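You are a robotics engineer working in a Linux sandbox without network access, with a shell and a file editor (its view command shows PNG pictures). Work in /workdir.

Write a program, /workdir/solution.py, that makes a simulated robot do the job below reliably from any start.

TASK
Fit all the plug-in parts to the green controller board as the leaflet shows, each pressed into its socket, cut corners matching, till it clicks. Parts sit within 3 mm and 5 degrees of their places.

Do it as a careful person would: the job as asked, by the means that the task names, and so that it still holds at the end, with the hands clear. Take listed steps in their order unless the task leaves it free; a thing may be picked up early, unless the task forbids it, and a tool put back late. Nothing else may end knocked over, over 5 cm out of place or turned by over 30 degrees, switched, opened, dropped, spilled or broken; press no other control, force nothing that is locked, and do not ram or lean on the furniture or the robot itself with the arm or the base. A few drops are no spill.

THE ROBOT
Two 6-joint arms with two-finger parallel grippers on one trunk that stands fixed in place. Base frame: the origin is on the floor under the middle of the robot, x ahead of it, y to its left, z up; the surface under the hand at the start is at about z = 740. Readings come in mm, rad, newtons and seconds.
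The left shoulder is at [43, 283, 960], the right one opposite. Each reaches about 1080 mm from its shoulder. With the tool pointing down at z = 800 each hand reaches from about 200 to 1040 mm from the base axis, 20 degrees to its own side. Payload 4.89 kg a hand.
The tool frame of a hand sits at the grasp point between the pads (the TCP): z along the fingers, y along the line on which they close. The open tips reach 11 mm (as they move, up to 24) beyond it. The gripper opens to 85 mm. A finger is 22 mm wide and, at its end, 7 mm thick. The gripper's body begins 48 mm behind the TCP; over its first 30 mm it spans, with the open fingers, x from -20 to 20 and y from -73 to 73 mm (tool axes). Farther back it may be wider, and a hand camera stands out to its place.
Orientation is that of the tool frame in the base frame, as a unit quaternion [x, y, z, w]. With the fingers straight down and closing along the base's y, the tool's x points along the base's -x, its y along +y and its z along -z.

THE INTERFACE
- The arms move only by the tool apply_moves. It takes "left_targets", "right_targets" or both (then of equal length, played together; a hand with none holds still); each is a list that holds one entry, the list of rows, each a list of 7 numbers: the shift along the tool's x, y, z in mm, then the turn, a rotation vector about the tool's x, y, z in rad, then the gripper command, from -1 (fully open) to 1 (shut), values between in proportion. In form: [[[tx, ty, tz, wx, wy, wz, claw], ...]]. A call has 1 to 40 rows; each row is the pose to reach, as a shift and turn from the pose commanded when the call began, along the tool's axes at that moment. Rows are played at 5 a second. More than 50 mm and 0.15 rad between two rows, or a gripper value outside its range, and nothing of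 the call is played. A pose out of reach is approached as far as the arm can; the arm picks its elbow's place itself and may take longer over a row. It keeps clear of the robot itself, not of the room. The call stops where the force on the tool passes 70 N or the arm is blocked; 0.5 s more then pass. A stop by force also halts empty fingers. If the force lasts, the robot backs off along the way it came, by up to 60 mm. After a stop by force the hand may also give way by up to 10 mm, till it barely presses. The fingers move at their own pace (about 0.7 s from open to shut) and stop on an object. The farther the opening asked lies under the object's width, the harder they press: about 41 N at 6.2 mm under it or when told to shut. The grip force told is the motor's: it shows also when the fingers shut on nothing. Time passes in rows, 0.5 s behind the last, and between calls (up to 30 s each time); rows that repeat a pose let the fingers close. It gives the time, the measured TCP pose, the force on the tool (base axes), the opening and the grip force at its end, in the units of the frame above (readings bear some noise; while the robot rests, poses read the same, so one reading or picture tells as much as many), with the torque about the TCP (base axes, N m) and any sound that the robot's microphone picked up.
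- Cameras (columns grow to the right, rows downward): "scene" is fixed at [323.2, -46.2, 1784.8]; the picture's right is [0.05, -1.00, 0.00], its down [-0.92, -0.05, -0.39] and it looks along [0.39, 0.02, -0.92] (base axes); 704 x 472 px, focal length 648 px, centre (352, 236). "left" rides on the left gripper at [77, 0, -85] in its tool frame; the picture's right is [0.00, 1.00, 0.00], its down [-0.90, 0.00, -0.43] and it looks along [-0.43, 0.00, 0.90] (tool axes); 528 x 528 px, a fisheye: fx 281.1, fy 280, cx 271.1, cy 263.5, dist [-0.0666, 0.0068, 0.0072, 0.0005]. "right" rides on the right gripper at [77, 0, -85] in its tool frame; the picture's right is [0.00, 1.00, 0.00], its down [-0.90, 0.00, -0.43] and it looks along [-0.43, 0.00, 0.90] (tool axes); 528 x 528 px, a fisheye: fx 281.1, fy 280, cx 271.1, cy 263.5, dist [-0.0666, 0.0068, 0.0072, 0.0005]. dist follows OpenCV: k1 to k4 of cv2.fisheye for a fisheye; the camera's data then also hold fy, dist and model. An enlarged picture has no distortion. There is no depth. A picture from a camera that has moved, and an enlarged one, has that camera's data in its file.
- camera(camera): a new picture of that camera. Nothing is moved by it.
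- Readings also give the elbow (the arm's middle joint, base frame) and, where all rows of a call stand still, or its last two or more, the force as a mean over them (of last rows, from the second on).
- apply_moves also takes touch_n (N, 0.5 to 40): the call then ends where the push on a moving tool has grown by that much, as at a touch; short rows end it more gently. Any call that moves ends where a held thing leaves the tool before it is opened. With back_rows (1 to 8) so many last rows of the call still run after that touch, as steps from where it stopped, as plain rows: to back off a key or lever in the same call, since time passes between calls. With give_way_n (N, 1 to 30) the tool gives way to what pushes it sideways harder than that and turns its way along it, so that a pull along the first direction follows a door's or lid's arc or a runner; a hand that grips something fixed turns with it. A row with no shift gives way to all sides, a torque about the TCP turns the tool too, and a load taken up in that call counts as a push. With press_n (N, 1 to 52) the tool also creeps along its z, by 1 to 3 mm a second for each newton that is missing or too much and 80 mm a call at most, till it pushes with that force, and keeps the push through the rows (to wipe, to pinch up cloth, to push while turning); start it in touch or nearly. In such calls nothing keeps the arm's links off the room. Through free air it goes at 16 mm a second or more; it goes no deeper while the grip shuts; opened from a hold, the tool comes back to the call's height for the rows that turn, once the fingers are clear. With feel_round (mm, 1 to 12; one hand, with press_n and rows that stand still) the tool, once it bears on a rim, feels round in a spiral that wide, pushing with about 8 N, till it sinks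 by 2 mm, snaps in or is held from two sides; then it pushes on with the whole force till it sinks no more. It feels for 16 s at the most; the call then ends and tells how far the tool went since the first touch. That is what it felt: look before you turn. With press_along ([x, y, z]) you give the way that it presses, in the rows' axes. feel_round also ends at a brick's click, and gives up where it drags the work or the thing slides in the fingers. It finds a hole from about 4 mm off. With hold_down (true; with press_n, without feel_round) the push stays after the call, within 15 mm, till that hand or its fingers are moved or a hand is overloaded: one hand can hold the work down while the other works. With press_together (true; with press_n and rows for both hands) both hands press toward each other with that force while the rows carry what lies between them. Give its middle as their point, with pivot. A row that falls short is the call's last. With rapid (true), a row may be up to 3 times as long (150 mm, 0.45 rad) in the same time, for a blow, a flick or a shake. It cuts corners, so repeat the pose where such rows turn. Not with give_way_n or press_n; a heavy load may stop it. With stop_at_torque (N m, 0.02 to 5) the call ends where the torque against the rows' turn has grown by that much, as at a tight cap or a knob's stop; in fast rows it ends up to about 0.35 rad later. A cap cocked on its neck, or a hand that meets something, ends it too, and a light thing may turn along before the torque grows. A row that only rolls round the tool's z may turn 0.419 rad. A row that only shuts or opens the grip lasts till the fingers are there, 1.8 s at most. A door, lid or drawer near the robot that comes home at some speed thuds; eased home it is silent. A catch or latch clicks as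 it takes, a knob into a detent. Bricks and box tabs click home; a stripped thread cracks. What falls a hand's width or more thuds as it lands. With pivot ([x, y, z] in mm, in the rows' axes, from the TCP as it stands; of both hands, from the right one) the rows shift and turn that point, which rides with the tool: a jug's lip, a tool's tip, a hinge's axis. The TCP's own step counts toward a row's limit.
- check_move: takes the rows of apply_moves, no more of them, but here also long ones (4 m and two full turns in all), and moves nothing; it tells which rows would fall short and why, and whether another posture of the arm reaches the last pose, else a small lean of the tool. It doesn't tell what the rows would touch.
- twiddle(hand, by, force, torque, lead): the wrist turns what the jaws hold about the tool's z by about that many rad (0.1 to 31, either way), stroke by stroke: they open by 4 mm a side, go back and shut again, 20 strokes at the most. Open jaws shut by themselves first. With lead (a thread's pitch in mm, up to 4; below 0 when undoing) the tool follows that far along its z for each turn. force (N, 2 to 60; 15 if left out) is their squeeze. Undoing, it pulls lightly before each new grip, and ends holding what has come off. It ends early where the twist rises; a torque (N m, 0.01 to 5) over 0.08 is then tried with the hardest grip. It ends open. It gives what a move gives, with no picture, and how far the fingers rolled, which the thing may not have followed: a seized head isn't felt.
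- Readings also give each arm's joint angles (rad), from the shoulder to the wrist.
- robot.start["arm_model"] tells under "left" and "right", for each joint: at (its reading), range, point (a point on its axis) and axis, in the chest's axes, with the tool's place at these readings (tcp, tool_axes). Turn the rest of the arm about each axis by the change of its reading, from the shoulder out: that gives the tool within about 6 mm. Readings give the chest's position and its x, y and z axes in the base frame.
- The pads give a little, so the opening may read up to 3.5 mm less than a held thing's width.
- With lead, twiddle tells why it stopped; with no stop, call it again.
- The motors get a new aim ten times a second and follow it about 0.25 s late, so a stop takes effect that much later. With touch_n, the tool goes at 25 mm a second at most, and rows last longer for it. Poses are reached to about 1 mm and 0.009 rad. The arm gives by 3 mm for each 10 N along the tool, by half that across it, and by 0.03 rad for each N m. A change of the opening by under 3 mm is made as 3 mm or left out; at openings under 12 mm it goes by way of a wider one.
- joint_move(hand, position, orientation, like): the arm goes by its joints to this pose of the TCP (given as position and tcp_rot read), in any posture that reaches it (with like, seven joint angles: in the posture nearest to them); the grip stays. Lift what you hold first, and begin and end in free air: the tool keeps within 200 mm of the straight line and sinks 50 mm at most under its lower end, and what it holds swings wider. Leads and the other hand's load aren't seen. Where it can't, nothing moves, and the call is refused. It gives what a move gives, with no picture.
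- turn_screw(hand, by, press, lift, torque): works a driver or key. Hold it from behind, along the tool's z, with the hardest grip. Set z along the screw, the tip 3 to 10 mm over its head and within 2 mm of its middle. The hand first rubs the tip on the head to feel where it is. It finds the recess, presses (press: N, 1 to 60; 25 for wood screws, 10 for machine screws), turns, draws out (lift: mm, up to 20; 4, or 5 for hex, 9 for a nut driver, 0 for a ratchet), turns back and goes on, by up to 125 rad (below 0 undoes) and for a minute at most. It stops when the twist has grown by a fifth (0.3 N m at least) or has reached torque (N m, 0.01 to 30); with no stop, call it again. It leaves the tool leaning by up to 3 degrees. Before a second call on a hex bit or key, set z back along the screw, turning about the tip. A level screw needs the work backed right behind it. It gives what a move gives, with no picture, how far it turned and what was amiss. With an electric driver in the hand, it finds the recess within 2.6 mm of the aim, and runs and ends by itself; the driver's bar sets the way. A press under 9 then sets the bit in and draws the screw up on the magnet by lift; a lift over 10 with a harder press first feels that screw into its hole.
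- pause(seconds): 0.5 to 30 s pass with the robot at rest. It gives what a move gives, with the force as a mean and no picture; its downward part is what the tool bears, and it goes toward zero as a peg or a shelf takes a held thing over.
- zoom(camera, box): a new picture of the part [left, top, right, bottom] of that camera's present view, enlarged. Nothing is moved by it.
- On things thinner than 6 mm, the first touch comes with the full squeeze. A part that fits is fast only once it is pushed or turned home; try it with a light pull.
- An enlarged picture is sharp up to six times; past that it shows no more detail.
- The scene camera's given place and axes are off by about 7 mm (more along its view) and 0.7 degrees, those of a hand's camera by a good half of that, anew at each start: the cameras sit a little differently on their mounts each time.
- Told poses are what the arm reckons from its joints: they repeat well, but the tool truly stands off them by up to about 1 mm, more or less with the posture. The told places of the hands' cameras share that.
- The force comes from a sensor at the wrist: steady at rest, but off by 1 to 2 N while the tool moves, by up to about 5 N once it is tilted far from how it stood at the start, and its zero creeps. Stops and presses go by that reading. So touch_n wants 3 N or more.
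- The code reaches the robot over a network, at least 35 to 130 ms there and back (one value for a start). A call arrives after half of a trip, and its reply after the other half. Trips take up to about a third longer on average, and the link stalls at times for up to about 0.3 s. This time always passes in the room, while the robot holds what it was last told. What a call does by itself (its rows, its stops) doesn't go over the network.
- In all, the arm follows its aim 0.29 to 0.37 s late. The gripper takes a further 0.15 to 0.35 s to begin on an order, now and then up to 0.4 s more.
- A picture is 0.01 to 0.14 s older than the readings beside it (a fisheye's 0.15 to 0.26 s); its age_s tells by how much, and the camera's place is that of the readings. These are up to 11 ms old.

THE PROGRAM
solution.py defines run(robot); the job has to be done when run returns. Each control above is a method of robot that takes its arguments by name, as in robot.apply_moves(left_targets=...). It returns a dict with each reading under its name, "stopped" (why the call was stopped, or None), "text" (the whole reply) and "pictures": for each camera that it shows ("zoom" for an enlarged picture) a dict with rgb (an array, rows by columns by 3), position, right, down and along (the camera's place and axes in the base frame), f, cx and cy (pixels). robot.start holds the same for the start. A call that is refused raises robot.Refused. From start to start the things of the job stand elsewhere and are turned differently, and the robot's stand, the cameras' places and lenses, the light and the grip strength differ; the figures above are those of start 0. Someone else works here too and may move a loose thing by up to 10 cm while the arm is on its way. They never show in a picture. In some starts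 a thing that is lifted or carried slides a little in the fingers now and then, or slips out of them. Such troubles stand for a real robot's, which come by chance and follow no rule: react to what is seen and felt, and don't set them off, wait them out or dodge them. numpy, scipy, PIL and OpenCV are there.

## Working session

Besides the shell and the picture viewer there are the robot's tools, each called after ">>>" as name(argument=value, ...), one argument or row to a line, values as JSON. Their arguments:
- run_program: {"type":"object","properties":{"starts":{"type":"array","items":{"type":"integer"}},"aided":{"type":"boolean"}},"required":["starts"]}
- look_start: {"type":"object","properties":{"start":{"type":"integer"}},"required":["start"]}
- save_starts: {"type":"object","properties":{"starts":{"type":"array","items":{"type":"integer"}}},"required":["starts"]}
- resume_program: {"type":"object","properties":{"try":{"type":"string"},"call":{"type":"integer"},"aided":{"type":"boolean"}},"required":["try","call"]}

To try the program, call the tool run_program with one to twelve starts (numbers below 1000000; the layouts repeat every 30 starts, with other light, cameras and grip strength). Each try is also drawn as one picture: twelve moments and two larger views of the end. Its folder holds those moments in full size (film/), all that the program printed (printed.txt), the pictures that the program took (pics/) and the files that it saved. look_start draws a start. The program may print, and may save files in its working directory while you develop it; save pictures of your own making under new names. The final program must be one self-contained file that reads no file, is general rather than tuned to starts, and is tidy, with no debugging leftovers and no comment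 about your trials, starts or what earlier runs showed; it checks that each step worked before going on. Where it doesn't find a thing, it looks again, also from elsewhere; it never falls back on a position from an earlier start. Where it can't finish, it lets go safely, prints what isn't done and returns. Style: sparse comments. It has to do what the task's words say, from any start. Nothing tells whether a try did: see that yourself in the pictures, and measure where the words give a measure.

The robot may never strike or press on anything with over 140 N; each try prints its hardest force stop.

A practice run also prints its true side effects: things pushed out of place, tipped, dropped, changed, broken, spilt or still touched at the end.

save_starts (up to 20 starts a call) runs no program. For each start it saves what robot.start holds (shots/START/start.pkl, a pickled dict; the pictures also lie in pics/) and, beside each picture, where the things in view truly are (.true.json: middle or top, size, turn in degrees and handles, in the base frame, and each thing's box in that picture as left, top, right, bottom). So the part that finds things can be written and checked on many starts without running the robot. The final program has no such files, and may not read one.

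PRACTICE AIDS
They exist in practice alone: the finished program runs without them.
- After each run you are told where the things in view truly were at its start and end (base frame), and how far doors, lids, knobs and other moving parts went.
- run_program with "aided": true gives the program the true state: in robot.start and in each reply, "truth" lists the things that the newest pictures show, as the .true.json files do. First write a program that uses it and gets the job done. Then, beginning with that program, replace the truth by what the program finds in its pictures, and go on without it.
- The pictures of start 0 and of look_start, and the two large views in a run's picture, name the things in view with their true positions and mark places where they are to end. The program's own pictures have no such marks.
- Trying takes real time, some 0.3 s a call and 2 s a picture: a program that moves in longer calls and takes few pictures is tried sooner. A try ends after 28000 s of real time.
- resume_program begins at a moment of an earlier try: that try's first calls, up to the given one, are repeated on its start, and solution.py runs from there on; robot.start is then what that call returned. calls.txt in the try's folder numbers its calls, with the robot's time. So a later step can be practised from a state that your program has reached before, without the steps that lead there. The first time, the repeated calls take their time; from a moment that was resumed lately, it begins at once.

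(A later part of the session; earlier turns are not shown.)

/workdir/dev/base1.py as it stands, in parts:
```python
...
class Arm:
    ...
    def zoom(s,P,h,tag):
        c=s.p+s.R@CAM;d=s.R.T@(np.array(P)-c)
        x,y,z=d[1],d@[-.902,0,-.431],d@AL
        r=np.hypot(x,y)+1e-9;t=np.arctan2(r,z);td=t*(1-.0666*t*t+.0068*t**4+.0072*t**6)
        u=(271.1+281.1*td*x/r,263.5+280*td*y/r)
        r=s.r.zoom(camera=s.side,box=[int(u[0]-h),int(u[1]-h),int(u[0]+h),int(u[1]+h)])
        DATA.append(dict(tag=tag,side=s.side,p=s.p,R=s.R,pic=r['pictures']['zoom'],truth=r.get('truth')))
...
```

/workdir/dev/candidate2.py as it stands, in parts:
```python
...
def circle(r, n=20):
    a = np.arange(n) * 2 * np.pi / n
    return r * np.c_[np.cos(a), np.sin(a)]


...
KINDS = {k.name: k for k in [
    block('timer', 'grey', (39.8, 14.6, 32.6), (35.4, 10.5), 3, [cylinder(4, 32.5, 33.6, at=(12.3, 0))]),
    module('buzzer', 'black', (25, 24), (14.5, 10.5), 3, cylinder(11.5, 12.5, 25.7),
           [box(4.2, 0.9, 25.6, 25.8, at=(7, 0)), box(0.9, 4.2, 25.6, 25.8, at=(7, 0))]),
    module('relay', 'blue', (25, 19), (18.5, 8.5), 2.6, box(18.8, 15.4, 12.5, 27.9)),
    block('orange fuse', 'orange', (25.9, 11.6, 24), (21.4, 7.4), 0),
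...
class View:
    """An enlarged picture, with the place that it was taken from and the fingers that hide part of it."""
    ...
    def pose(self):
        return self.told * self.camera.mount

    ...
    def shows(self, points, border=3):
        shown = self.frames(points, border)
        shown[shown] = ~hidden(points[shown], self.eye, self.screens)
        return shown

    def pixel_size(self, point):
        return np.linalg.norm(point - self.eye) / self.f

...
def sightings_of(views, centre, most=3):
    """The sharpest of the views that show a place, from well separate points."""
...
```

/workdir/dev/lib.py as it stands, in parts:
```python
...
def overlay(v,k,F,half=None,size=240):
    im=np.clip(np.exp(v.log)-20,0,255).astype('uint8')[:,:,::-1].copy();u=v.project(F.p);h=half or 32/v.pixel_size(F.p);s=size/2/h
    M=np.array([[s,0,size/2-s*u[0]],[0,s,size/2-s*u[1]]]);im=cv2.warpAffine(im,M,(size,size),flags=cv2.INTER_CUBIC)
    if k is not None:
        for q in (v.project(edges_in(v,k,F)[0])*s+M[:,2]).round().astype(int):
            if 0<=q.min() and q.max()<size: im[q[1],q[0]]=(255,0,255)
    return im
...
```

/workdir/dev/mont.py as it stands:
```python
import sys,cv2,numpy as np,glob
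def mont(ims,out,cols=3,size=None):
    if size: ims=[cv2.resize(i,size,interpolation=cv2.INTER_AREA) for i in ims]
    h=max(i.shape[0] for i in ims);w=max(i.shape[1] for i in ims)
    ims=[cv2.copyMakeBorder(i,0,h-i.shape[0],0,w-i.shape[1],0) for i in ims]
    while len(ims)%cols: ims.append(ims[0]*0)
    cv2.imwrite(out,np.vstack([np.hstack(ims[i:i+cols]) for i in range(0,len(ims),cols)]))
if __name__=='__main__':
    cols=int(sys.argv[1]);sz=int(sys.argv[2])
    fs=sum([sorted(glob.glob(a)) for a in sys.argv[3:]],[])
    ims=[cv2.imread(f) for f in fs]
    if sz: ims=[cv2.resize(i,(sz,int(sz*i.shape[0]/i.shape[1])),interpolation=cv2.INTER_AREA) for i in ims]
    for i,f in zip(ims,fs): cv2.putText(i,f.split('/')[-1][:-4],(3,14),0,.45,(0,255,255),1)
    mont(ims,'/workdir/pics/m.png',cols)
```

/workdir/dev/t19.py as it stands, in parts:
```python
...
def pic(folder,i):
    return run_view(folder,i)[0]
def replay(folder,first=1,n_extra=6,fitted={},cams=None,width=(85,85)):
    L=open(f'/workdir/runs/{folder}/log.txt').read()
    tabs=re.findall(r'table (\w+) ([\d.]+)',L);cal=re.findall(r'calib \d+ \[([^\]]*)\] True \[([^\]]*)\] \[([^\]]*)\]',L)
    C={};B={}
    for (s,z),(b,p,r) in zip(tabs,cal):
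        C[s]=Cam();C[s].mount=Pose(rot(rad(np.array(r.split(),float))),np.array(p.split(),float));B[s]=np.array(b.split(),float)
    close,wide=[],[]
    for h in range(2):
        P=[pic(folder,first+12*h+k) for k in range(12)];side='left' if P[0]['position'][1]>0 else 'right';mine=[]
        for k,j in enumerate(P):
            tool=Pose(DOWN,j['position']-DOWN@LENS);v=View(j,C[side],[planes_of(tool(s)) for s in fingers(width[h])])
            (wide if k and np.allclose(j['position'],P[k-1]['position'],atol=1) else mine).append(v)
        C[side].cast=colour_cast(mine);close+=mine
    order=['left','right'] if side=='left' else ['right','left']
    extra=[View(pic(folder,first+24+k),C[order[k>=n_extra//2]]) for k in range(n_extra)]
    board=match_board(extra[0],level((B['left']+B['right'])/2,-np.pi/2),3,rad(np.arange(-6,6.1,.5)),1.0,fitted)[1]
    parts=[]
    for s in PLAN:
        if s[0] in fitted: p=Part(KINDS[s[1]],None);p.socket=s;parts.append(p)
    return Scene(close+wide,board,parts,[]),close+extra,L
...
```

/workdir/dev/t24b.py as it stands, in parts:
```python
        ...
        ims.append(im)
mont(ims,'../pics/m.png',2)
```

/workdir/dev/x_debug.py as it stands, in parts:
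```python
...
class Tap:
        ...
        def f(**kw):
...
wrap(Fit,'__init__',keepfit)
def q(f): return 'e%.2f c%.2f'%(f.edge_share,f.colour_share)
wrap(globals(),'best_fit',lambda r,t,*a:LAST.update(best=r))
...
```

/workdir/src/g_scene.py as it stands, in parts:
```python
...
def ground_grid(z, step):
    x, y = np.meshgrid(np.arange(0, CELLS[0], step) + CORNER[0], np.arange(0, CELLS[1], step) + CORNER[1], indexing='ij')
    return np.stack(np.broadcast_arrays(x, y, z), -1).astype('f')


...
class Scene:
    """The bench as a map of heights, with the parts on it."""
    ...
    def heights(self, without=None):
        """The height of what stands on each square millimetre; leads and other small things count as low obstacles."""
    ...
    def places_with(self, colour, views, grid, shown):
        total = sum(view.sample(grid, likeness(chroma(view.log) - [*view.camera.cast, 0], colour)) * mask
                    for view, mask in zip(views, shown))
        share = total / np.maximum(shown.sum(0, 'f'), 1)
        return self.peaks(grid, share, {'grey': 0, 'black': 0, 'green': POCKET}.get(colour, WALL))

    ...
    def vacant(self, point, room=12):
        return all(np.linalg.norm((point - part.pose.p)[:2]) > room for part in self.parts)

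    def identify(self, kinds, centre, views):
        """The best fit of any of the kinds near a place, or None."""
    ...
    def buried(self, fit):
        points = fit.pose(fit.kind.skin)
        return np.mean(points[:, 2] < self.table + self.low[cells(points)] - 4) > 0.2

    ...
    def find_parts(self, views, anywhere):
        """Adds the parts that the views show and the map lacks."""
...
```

View /workdir/runs/049_start433/film.png

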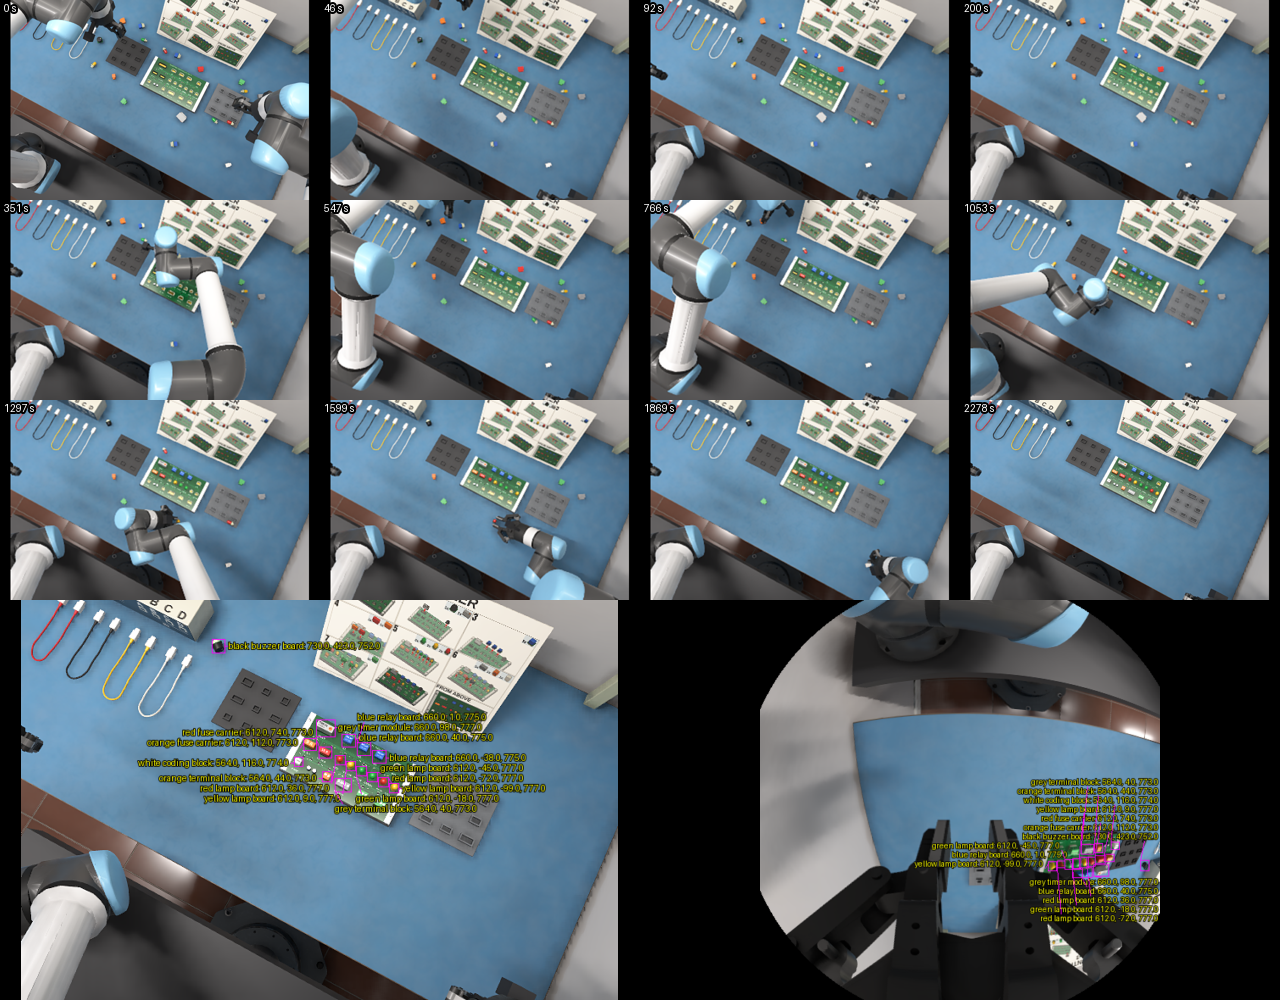

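```bash
cd /workdir; export OMP_NUM_THREADS=1 OPENBLAS_NUM_THREADS=1; cat > dev/pm.py <<'E'
import glob,cv2,sys
from mont import mont
run,cols,sz=sys.argv[1],int(sys.argv[2]),int(sys.argv[3])
fs=sorted(glob.glob(f'/workdir/runs/{run}/pics/*zoom.png'),key=lambda f:int(f.split('/')[-1].split('_')[0]))
ims=[]
for a in sys.argv[4:]:
    lo,hi=(a.split('-')*2)[:2]
    for k in range(int(lo),int(hi)+1):
        i=cv2.resize(cv2.imread(fs[k-1]),(sz,sz),interpolation=cv2.INTER_AREA);cv2.putText(i,'p%d'%k,(3,14),0,.5,(0,255,255),1);ims.append(i)
mont(ims,'/workdir/pics/m.png',cols)
E
python3 dev/pm.py 049_start433 6 300 33-50; cd dev; cat > t27.py <<'E'
from t19 import *
S,V,L=replay('049_start433',1,8)
S.find_parts(V,False)
print([(p.kind.name,p.pose.p.round()) for p in S.parts if p.kind.name=='buzzer'])
h=S.heights()-S.table
im=cv2.applyColorMap((np.sqrt(h.clip(0,300)/300)*255).astype('uint8'),cv2.COLORMAP_JET)
cv2.circle(im,(423+900,730-100),13,(255,255,255),1)
cv2.imwrite('../pics/h.png',im[200:950,700:1750][::-1,::-1])
E
python3 t27.py
```

```text
[('buzzer', array([632., 413., 754.]))]
```

View /workdir/pics/m.png

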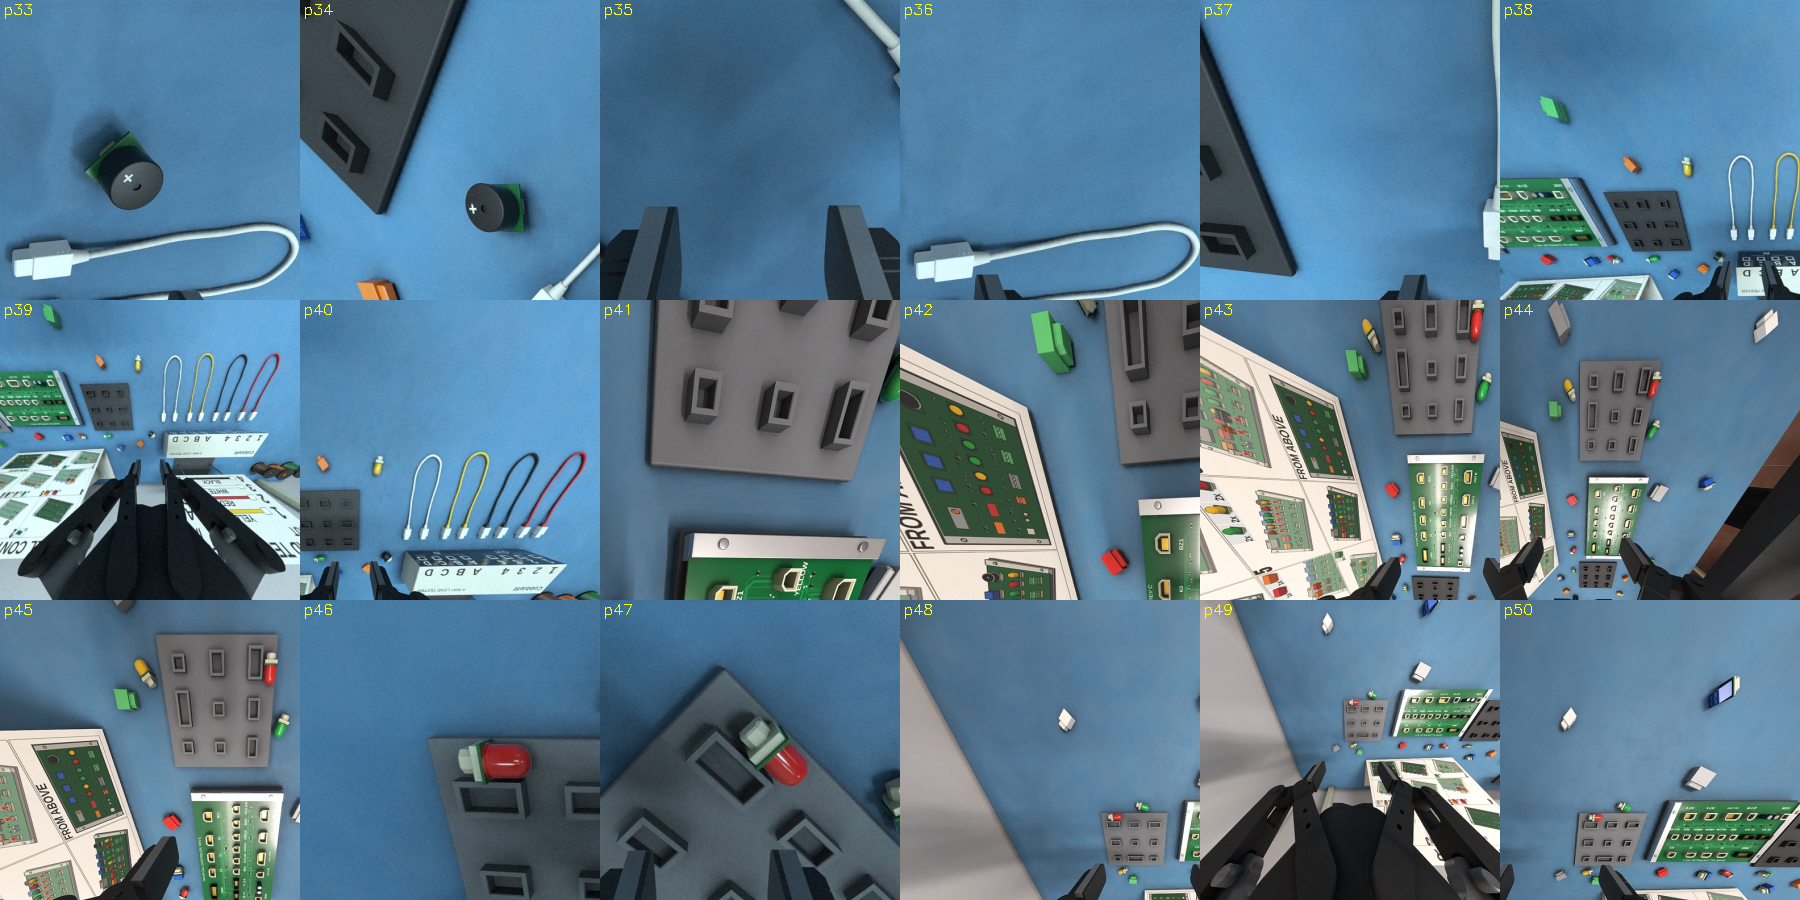

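View /workdir/pics/h.png

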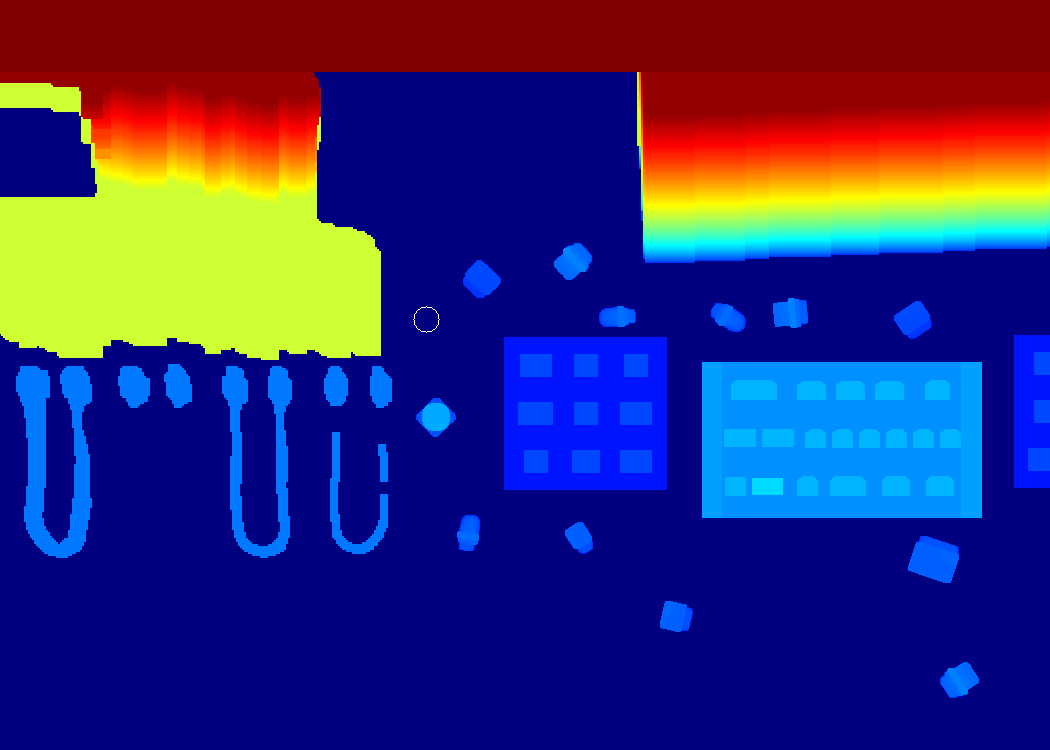

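```bash
cd /workdir/dev; export OMP_NUM_THREADS=1 OPENBLAS_NUM_THREADS=1; cat > t28.py <<'E'
from t19 import *
S,V,L=replay('049_start433',1,8)
S.find_parts(V,False)
C=V[0].camera if V[0].told.p[1]>0 else V[9].camera
for k in (5,7,8,33,38,39,40,43,44,45):
    j=pic('049_start433',k);v=View(j,C);print(k,j['rgb'].shape,j['f'],j['cx'],j['cy'],j['position'],j['along'],'px %.2f'%v.pixel_size(np.array([633,414,750.])))
S.parts=[p for p in S.parts if p.kind.name!='buzzer']
W=[View(pic('049_start433',k),C) for k in (38,39,40)]
grid = ground_grid(S.table + 11 + S.low[::3, ::3], 3);shown = np.array([v.shows(grid) for v in W])
print(np.array(S.places_with('black',W,grid,shown)[:24]).round().tolist())
f=S.identify([KINDS['buzzer']],np.array([730,423,752.]),W);print(f.pose.p,f.edge_share,f.colour_share)
E
python3 t28.py; grep -n "SHORT" -h ../runs/0[2-4]*/log.txt | sed 's/.*(row [0-9]*: //' | cut -c1-45 | sed 's/;.*//' | sort | uniq -c; grep -B12 -m1 SHORT ../runs/049_start344/log.txt | cut -c1-150
```

```text
5 (528, 528, 3) 507.9 265.4 389.9 [533.0, -80.2, 1164.1] [0.4301, 0.0006, -0.9027] px 1.28
7 (528, 528, 3) 499.9 352.1 394.8 [532.9, -209.7, 1165.1] [0.4304, 0.0001, -0.9026] px 1.51
8 (528, 528, 3) 474.7 445.2 396.0 [532.8, -329.8, 1164.7] [0.4304, 0.0004, -0.9026] px 1.81
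33 (528, 528, 3) 663.8 46.4 384.5 [703.4, 338.4, 887.6] [-0.17, 0.5789, -0.7974] px 0.26
38 (528, 528, 3) 201.6 432.1 432.1 [562.8, 496.5, 1029.1] [0.434, -0.0044, -0.9009] px 1.48
39 (528, 528, 3) 123.1 263.8 263.8 [663.6, 413.0, 1049.0] [0.4252, -0.0059, -0.9051] px 2.43
40 (528, 528, 3) 201.9 94.8 432.8 [563.5, 329.3, 1028.6] [0.4317, -0.0027, -0.902] px 1.48
43 (528, 528, 3) 196.6 421.4 421.4 [606.3, -59.1, 1029.5] [0.0333, 0.3768, -0.9257] px 2.79
44 (528, 528, 3) 181.2 139.2 388.4 [703.8, -143.1, 1049.7] [0.0044, 0.4319, -0.9019] px 3.51
45 (528, 528, 3) 303.5 418.9 367.9 [604.8, -225.5, 1029.9] [-0.003, 0.4278, -0.9039] px 2.30
[[967.0, 333.0, 752.0], [973.0, 288.0, 752.0], [727.0, 417.0, 752.0], [898.0, 333.0, 752.0], [964.0, 489.0, 752.0], [970.0, 525.0, 752.0], [907.0, 492.0, 752.0], [685.0, -153.0, 752.0], [880.0, 414.0, 752.0], [835.0, 414.0, 752.0], [646.0, 702.0, 752.0], [646.0, 660.0, 752.0], [757.0, 384.0, 752.0], [874.0, 528.0, 752.0], [511.0, 693.0, 752.0], [766.0, 267.0, 752.0], [874.0, 252.0, 752.0], [727.0, 138.0, 752.0], [865.0, 213.0, 752.0]]
[729.65 420.7  752.8 ] 0.5162146081546602 0.15672652207109292
      4 the arm would meet the other arm
      6 the arm would meet the robot's body
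1521.5 #747 p202   feel False 0.5 [-0.1  0.2  0.2]
1523.2 #749 p203   snap w57 true [ 0.8 -0.5 -0.2] tilt 3/0
1526.0 #750 p203   took w15.2
1534.0 #753 p204   hold same g0.91 true [ 0.6 -0.1  0.3] tilt 3/0 w15.2
1534.0 #754 p205   track [0.1 0.3 0. ] -0.05 deg share 1.00
1538.7 #756 p205   feel True -0.3 [-0.3 -0.2  1. ]
1544.9 #757 p205   press 12 [-0.4 -0.3 -4.7] [ 0.6 -0.9  1.4]
1548.9 #759 p205    ! snap None {'press_n': 30}
1553.0 #762 p205   press 20 [ 0.3 -0.4 -1.8] [ 2.8 -2.8  2.1]
1553.0 #762 p205   enter True [-0.6 -1.2 -6.8]
1557.5 #765 p206   seated True e0.65 c0.35 [-0.1  0.1 -0. ] err [ 0.6  0.8 -0.1] tilt 0/0
1557.5 #765 p206 ===== CALL KEYS
1561.3 #766 p206    ! SHORT out of reach, approached as far as the arm can: row 14 (row 14: the arm would meet the robot's body; short by 39.0 mm and 
```

```bash
cd /workdir; cat > solution.py <<'E'
def run(robot):
    print(robot.start['text'][:1700])
    print(robot.start['arm_model']['left']['range'] if 'arm_model' in robot.start else '')
E
```

```text
(no output)
```

>>> resume_program(
  try="049_start344",
  call=766,
  aided=true,
)

```text
start 344: the program ran to its end; ended at 1561 s after 0 calls; force stops 0; side effects: none; picture: runs/050_start344/film.png
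truly, at the start (base frame, mm): grey timer module middle [432.0, -235.0, 747.0], turned -154.0 degrees; blue relay board middle [498.0, -336.0, 749.0], turned -49.0 degrees; blue relay board middle [479.0, 299.0, 749.0], turned -63.0 degrees; blue relay board middle [435.0, 325.0, 749.0], turned -1.0 degrees; black buzzer board middle [759.0, 374.0, 753.0], turned 90.0 degrees; orange fuse carrier middle [641.0, 176.0, 749.0], turned -2.0 degrees; red fuse carrier middle [823.0, -371.0, 746.0], turned -107.0 degrees; red lamp board middle [632.0, 287.0, 755.0], turned 45.0 degrees; yellow lamp board middle [694.0, -397.0, 748.0], turned 59.0 degrees; green lamp board middle [474.0, 37.0, 748.0], turned -62.0 degrees; green lamp board middle [582.0, -399.0, 748.0], turned -66.0 degrees; red lamp board middle [543.0, -293.0, 748.0], turned -49.0 degrees; yellow lamp board middle [714.0, 167.0, 748.0], turned -19.0 degrees; white coding block middle [813.0, -246.0, 746.0], turned 113.0 degrees; orange terminal block middle [780.0, 331.0, 747.0], turned -47.0 degrees; grey terminal block middle [723.0, -256.0, 752.0], turned -141.0 degrees
truly, at the end (base frame, mm): grey timer module middle [660.0, 98.0, 778.0], turned -90.0 degrees; blue relay board middle [660.0, -38.0, 775.0], turned -90.0 degrees; blue relay board middle [660.0, 40.0, 775.0], turned -91.0 degrees; blue relay board middle [660.0, 1.0, 775.0], turned -90.0 degrees; black buzzer board middle [660.0, -86.0, 774.0], turned -89.0 degrees; orange fuse carrier middle [612.0, 112.0, 773.0], turned -90.0 degrees; red fuse carrier middle [612.0, 74.0, 773.0], turned -90.0 degrees; red lamp board middle [612.0, -72.0, 777.0], turned -90.0 degrees; yellow lamp board middle [612.0, -99.0, 777.0], turned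 -89.0 degrees; green lamp board middle [612.0, -18.0, 777.0], turned -91.0 degrees; green lamp board middle [612.0, -45.0, 777.0], turned -90.0 degrees; red lamp board middle [612.0, 36.0, 777.0], turned -91.0 degrees; yellow lamp board middle [612.0, 9.0, 777.0], turned -90.0 degrees; white coding block middle [813.0, -246.0, 746.0], turned 113.0 degrees; orange terminal block middle [780.0, 331.0, 747.0], turned -47.0 degrees; grey terminal block middle [723.0, -256.0, 752.0], turned -141.0 degrees
time: 1561.3
left_position: [266.0, 349.7, 939.1]
left_tcp_rot: [0.704, 0.702, -0.079, 0.075]
left_wrist_force: [0.3, 0.8, 0.1]
left_moment: [-0.1, 0.06, -0.04]
left_grip_width: 22.3
left_gripper_force: 0.0
left_joint angles: [-0.609, -0.887, 0.0, 2.56, 1.543, 1.396, -2.194]
left_elbow: [-206.0, 226.1, 1228.9]
left hand out of reach, approached as far as the arm can: row 14 (row 14: the arm would meet the robot's body; short by 39.0 mm and 0.017 rad)
right_position: [300.2, -330.3, 1090.1]
right_tcp_rot: [-0.003, 1.0, -0.001, -0.001]
right_wrist_force: [0.1, -0.4, -0.1]
right_moment: [-0.02, 0.0, 0.0]
right_grip_width: 22.3
right_gripper_force: 0.0
right_joint angles: [-0.19, -0.689, 0.0, 2.147, 1.457, 1.573, -0.195]
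right_elbow: [-204.0, -362.0, 1288.0]
left joints allow a turn about the tool's z of: [0.873, -0.349]
chest position: [0.1, 0.1, 959.9]
chest axes: [[1.0, 0.0001, 0.0], [-0.0001, 1.0, 0.0], [0.0, 0.0, 1.0]]
[[-2.96706, 2.96706], [-1.65806, 1.95477], [0.0, 0.0], [0.03491, 2.86234], [-1.15192, 4.76475], [-2.96706, 2.96706], [-3.05433, 3.05433]]
```

```bash
cd /workdir/dev; export OMP_NUM_THREADS=1 OPENBLAS_NUM_THREADS=1; cat > t29.py <<'E'
from t19 import *
S,V,L=replay('049_start344',1,8)
ALL=[]
_a=Scene.adopt
def adopt(s,fits,least): ALL[:]=[f for f in fits if f];_a(s,fits,least)
Scene.adopt=adopt
S.find_parts(V,False)
print(S.front+100,[v.camera.cast for v in (V[0],V[10])])
print([(p.kind.name,p.pose.p.round()) for p in S.parts if 'grey' in p.kind.name])
ims=[]
for f in sorted([f for f in ALL if f.kind.name=='grey terminal'],key=lambda f:-f.quality)[:8]:
    print(f.pose.p.round(),'e%.2f c%.2f'%(f.edge_share,f.colour_share),S.buried(f),S.vacant(f.pose.p))
    ims+=[overlay(s.view,f.kind,f.pose,size=200) for s in sightings_of(V,f.pose.p)[:1]]
mont(ims,'../pics/m.png',8)
E
python3 t29.py
```

```text
244 [array([-0.01, -0.06]), array([ 0.16, -0.14])]
[('grey terminal', array([ 723., -256.,  752.]))]
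[671. 140. 755.] e0.44 c0.48 True True
[ 723. -256.  752.] e0.52 c0.28 False False
[ 723. -256.  752.] e0.52 c0.27 False False
[ 723. -256.  752.] e0.52 c0.27 False False
[671. 140. 756.] e0.43 c0.40 True True
[ 592. -274.  755.] e0.49 c0.06 True True
[762. 375. 756.] e0.39 c0.14 False False
[ 590. -174.  752.] e0.38 c-0.05 True True
```

View /workdir/pics/m.png

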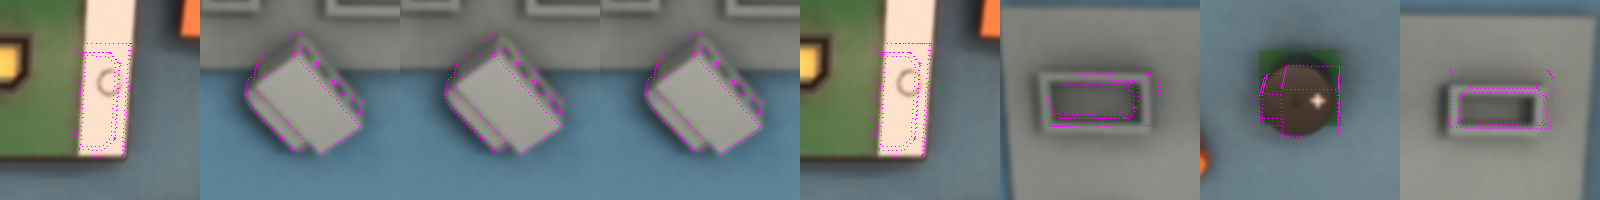

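```bash
cd /workdir; export OMP_NUM_THREADS=1 OPENBLAS_NUM_THREADS=1; python3 dev/pm.py 049_start344 6 300 207-215 1 13 14; grep -n "search\|survey\|calib" runs/049_start344/log.txt | cut -c1-130; cd dev; python3 - <<'E'
from t19 import *
for k in range(207,223): j=pic('049_start344',k);print(k,j['position'],j['along'])
E
```

```text
3:  81.8 #60 p28 calib 4 [612.8  10.9 767.6] True [5.3 4.7 0.3] [-0.  -0.3 -0.1]
6: 124.0 #74 p32 calib 4 [612.3   9.1 767.7] True [-1.9 -4.2 -0.1] [ 0.  -0.  -0.1]
7: 124.0 #74 p32 survey cpu 80 18 lack []
327:1414.4 #696 p187 search cpu 2 lack []
371:1585.7 #782 p210 search cpu 13 lack []
373:1615.4 #794 p215 search cpu 22 lack []
375:1654.6 #806 p220 search cpu 20 lack []
377:1712.3 #819 p224 search cpu 1 lack ['grey terminal']
378:1770.3 #868 p248 survey cpu 38 18 lack []
207 [236.3, 141.7, 935.4] [0.4133, 0.2703, -0.8695]
208 [168.9, 365.7, 1028.4] [0.4327, 0.0035, -0.9015]
209 [268.7, 280.8, 1047.1] [0.4279, -0.0019, -0.9039]
210 [168.1, 197.8, 1028.7] [0.4321, 0.0042, -0.9018]
211 [652.4, -80.6, 900.6] [0.1606, -0.4058, -0.8997]
212 [507.4, -108.0, 899.7] [0.4101, -0.3402, -0.8462]
213 [518.2, -53.7, 1029.3] [0.3022, -0.3103, -0.9013]
214 [618.8, -136.9, 1047.9] [0.3005, -0.3081, -0.9027]
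215 [518.7, -221.0, 1030.0] [0.3162, -0.2866, -0.9044]
216 [638.1, 231.8, 894.2] [0.4857, -0.1198, -0.8659]
217 [639.7, 84.7, 893.6] [0.4909, 0.1201, -0.863]
218 [613.3, 244.0, 1028.5] [0.4283, -0.0022, -0.9036]
219 [712.0, 158.4, 1047.6] [0.4353, -0.0, -0.9003]
220 [613.3, 75.7, 1028.8] [0.4287, 0.0001, -0.9034]
221 [878.6, -298.5, 894.6] [0.1364, -0.4778, -0.8678]
222 [864.9, -335.7, 926.5] [-0.1526, 0.2889, -0.9451]
```

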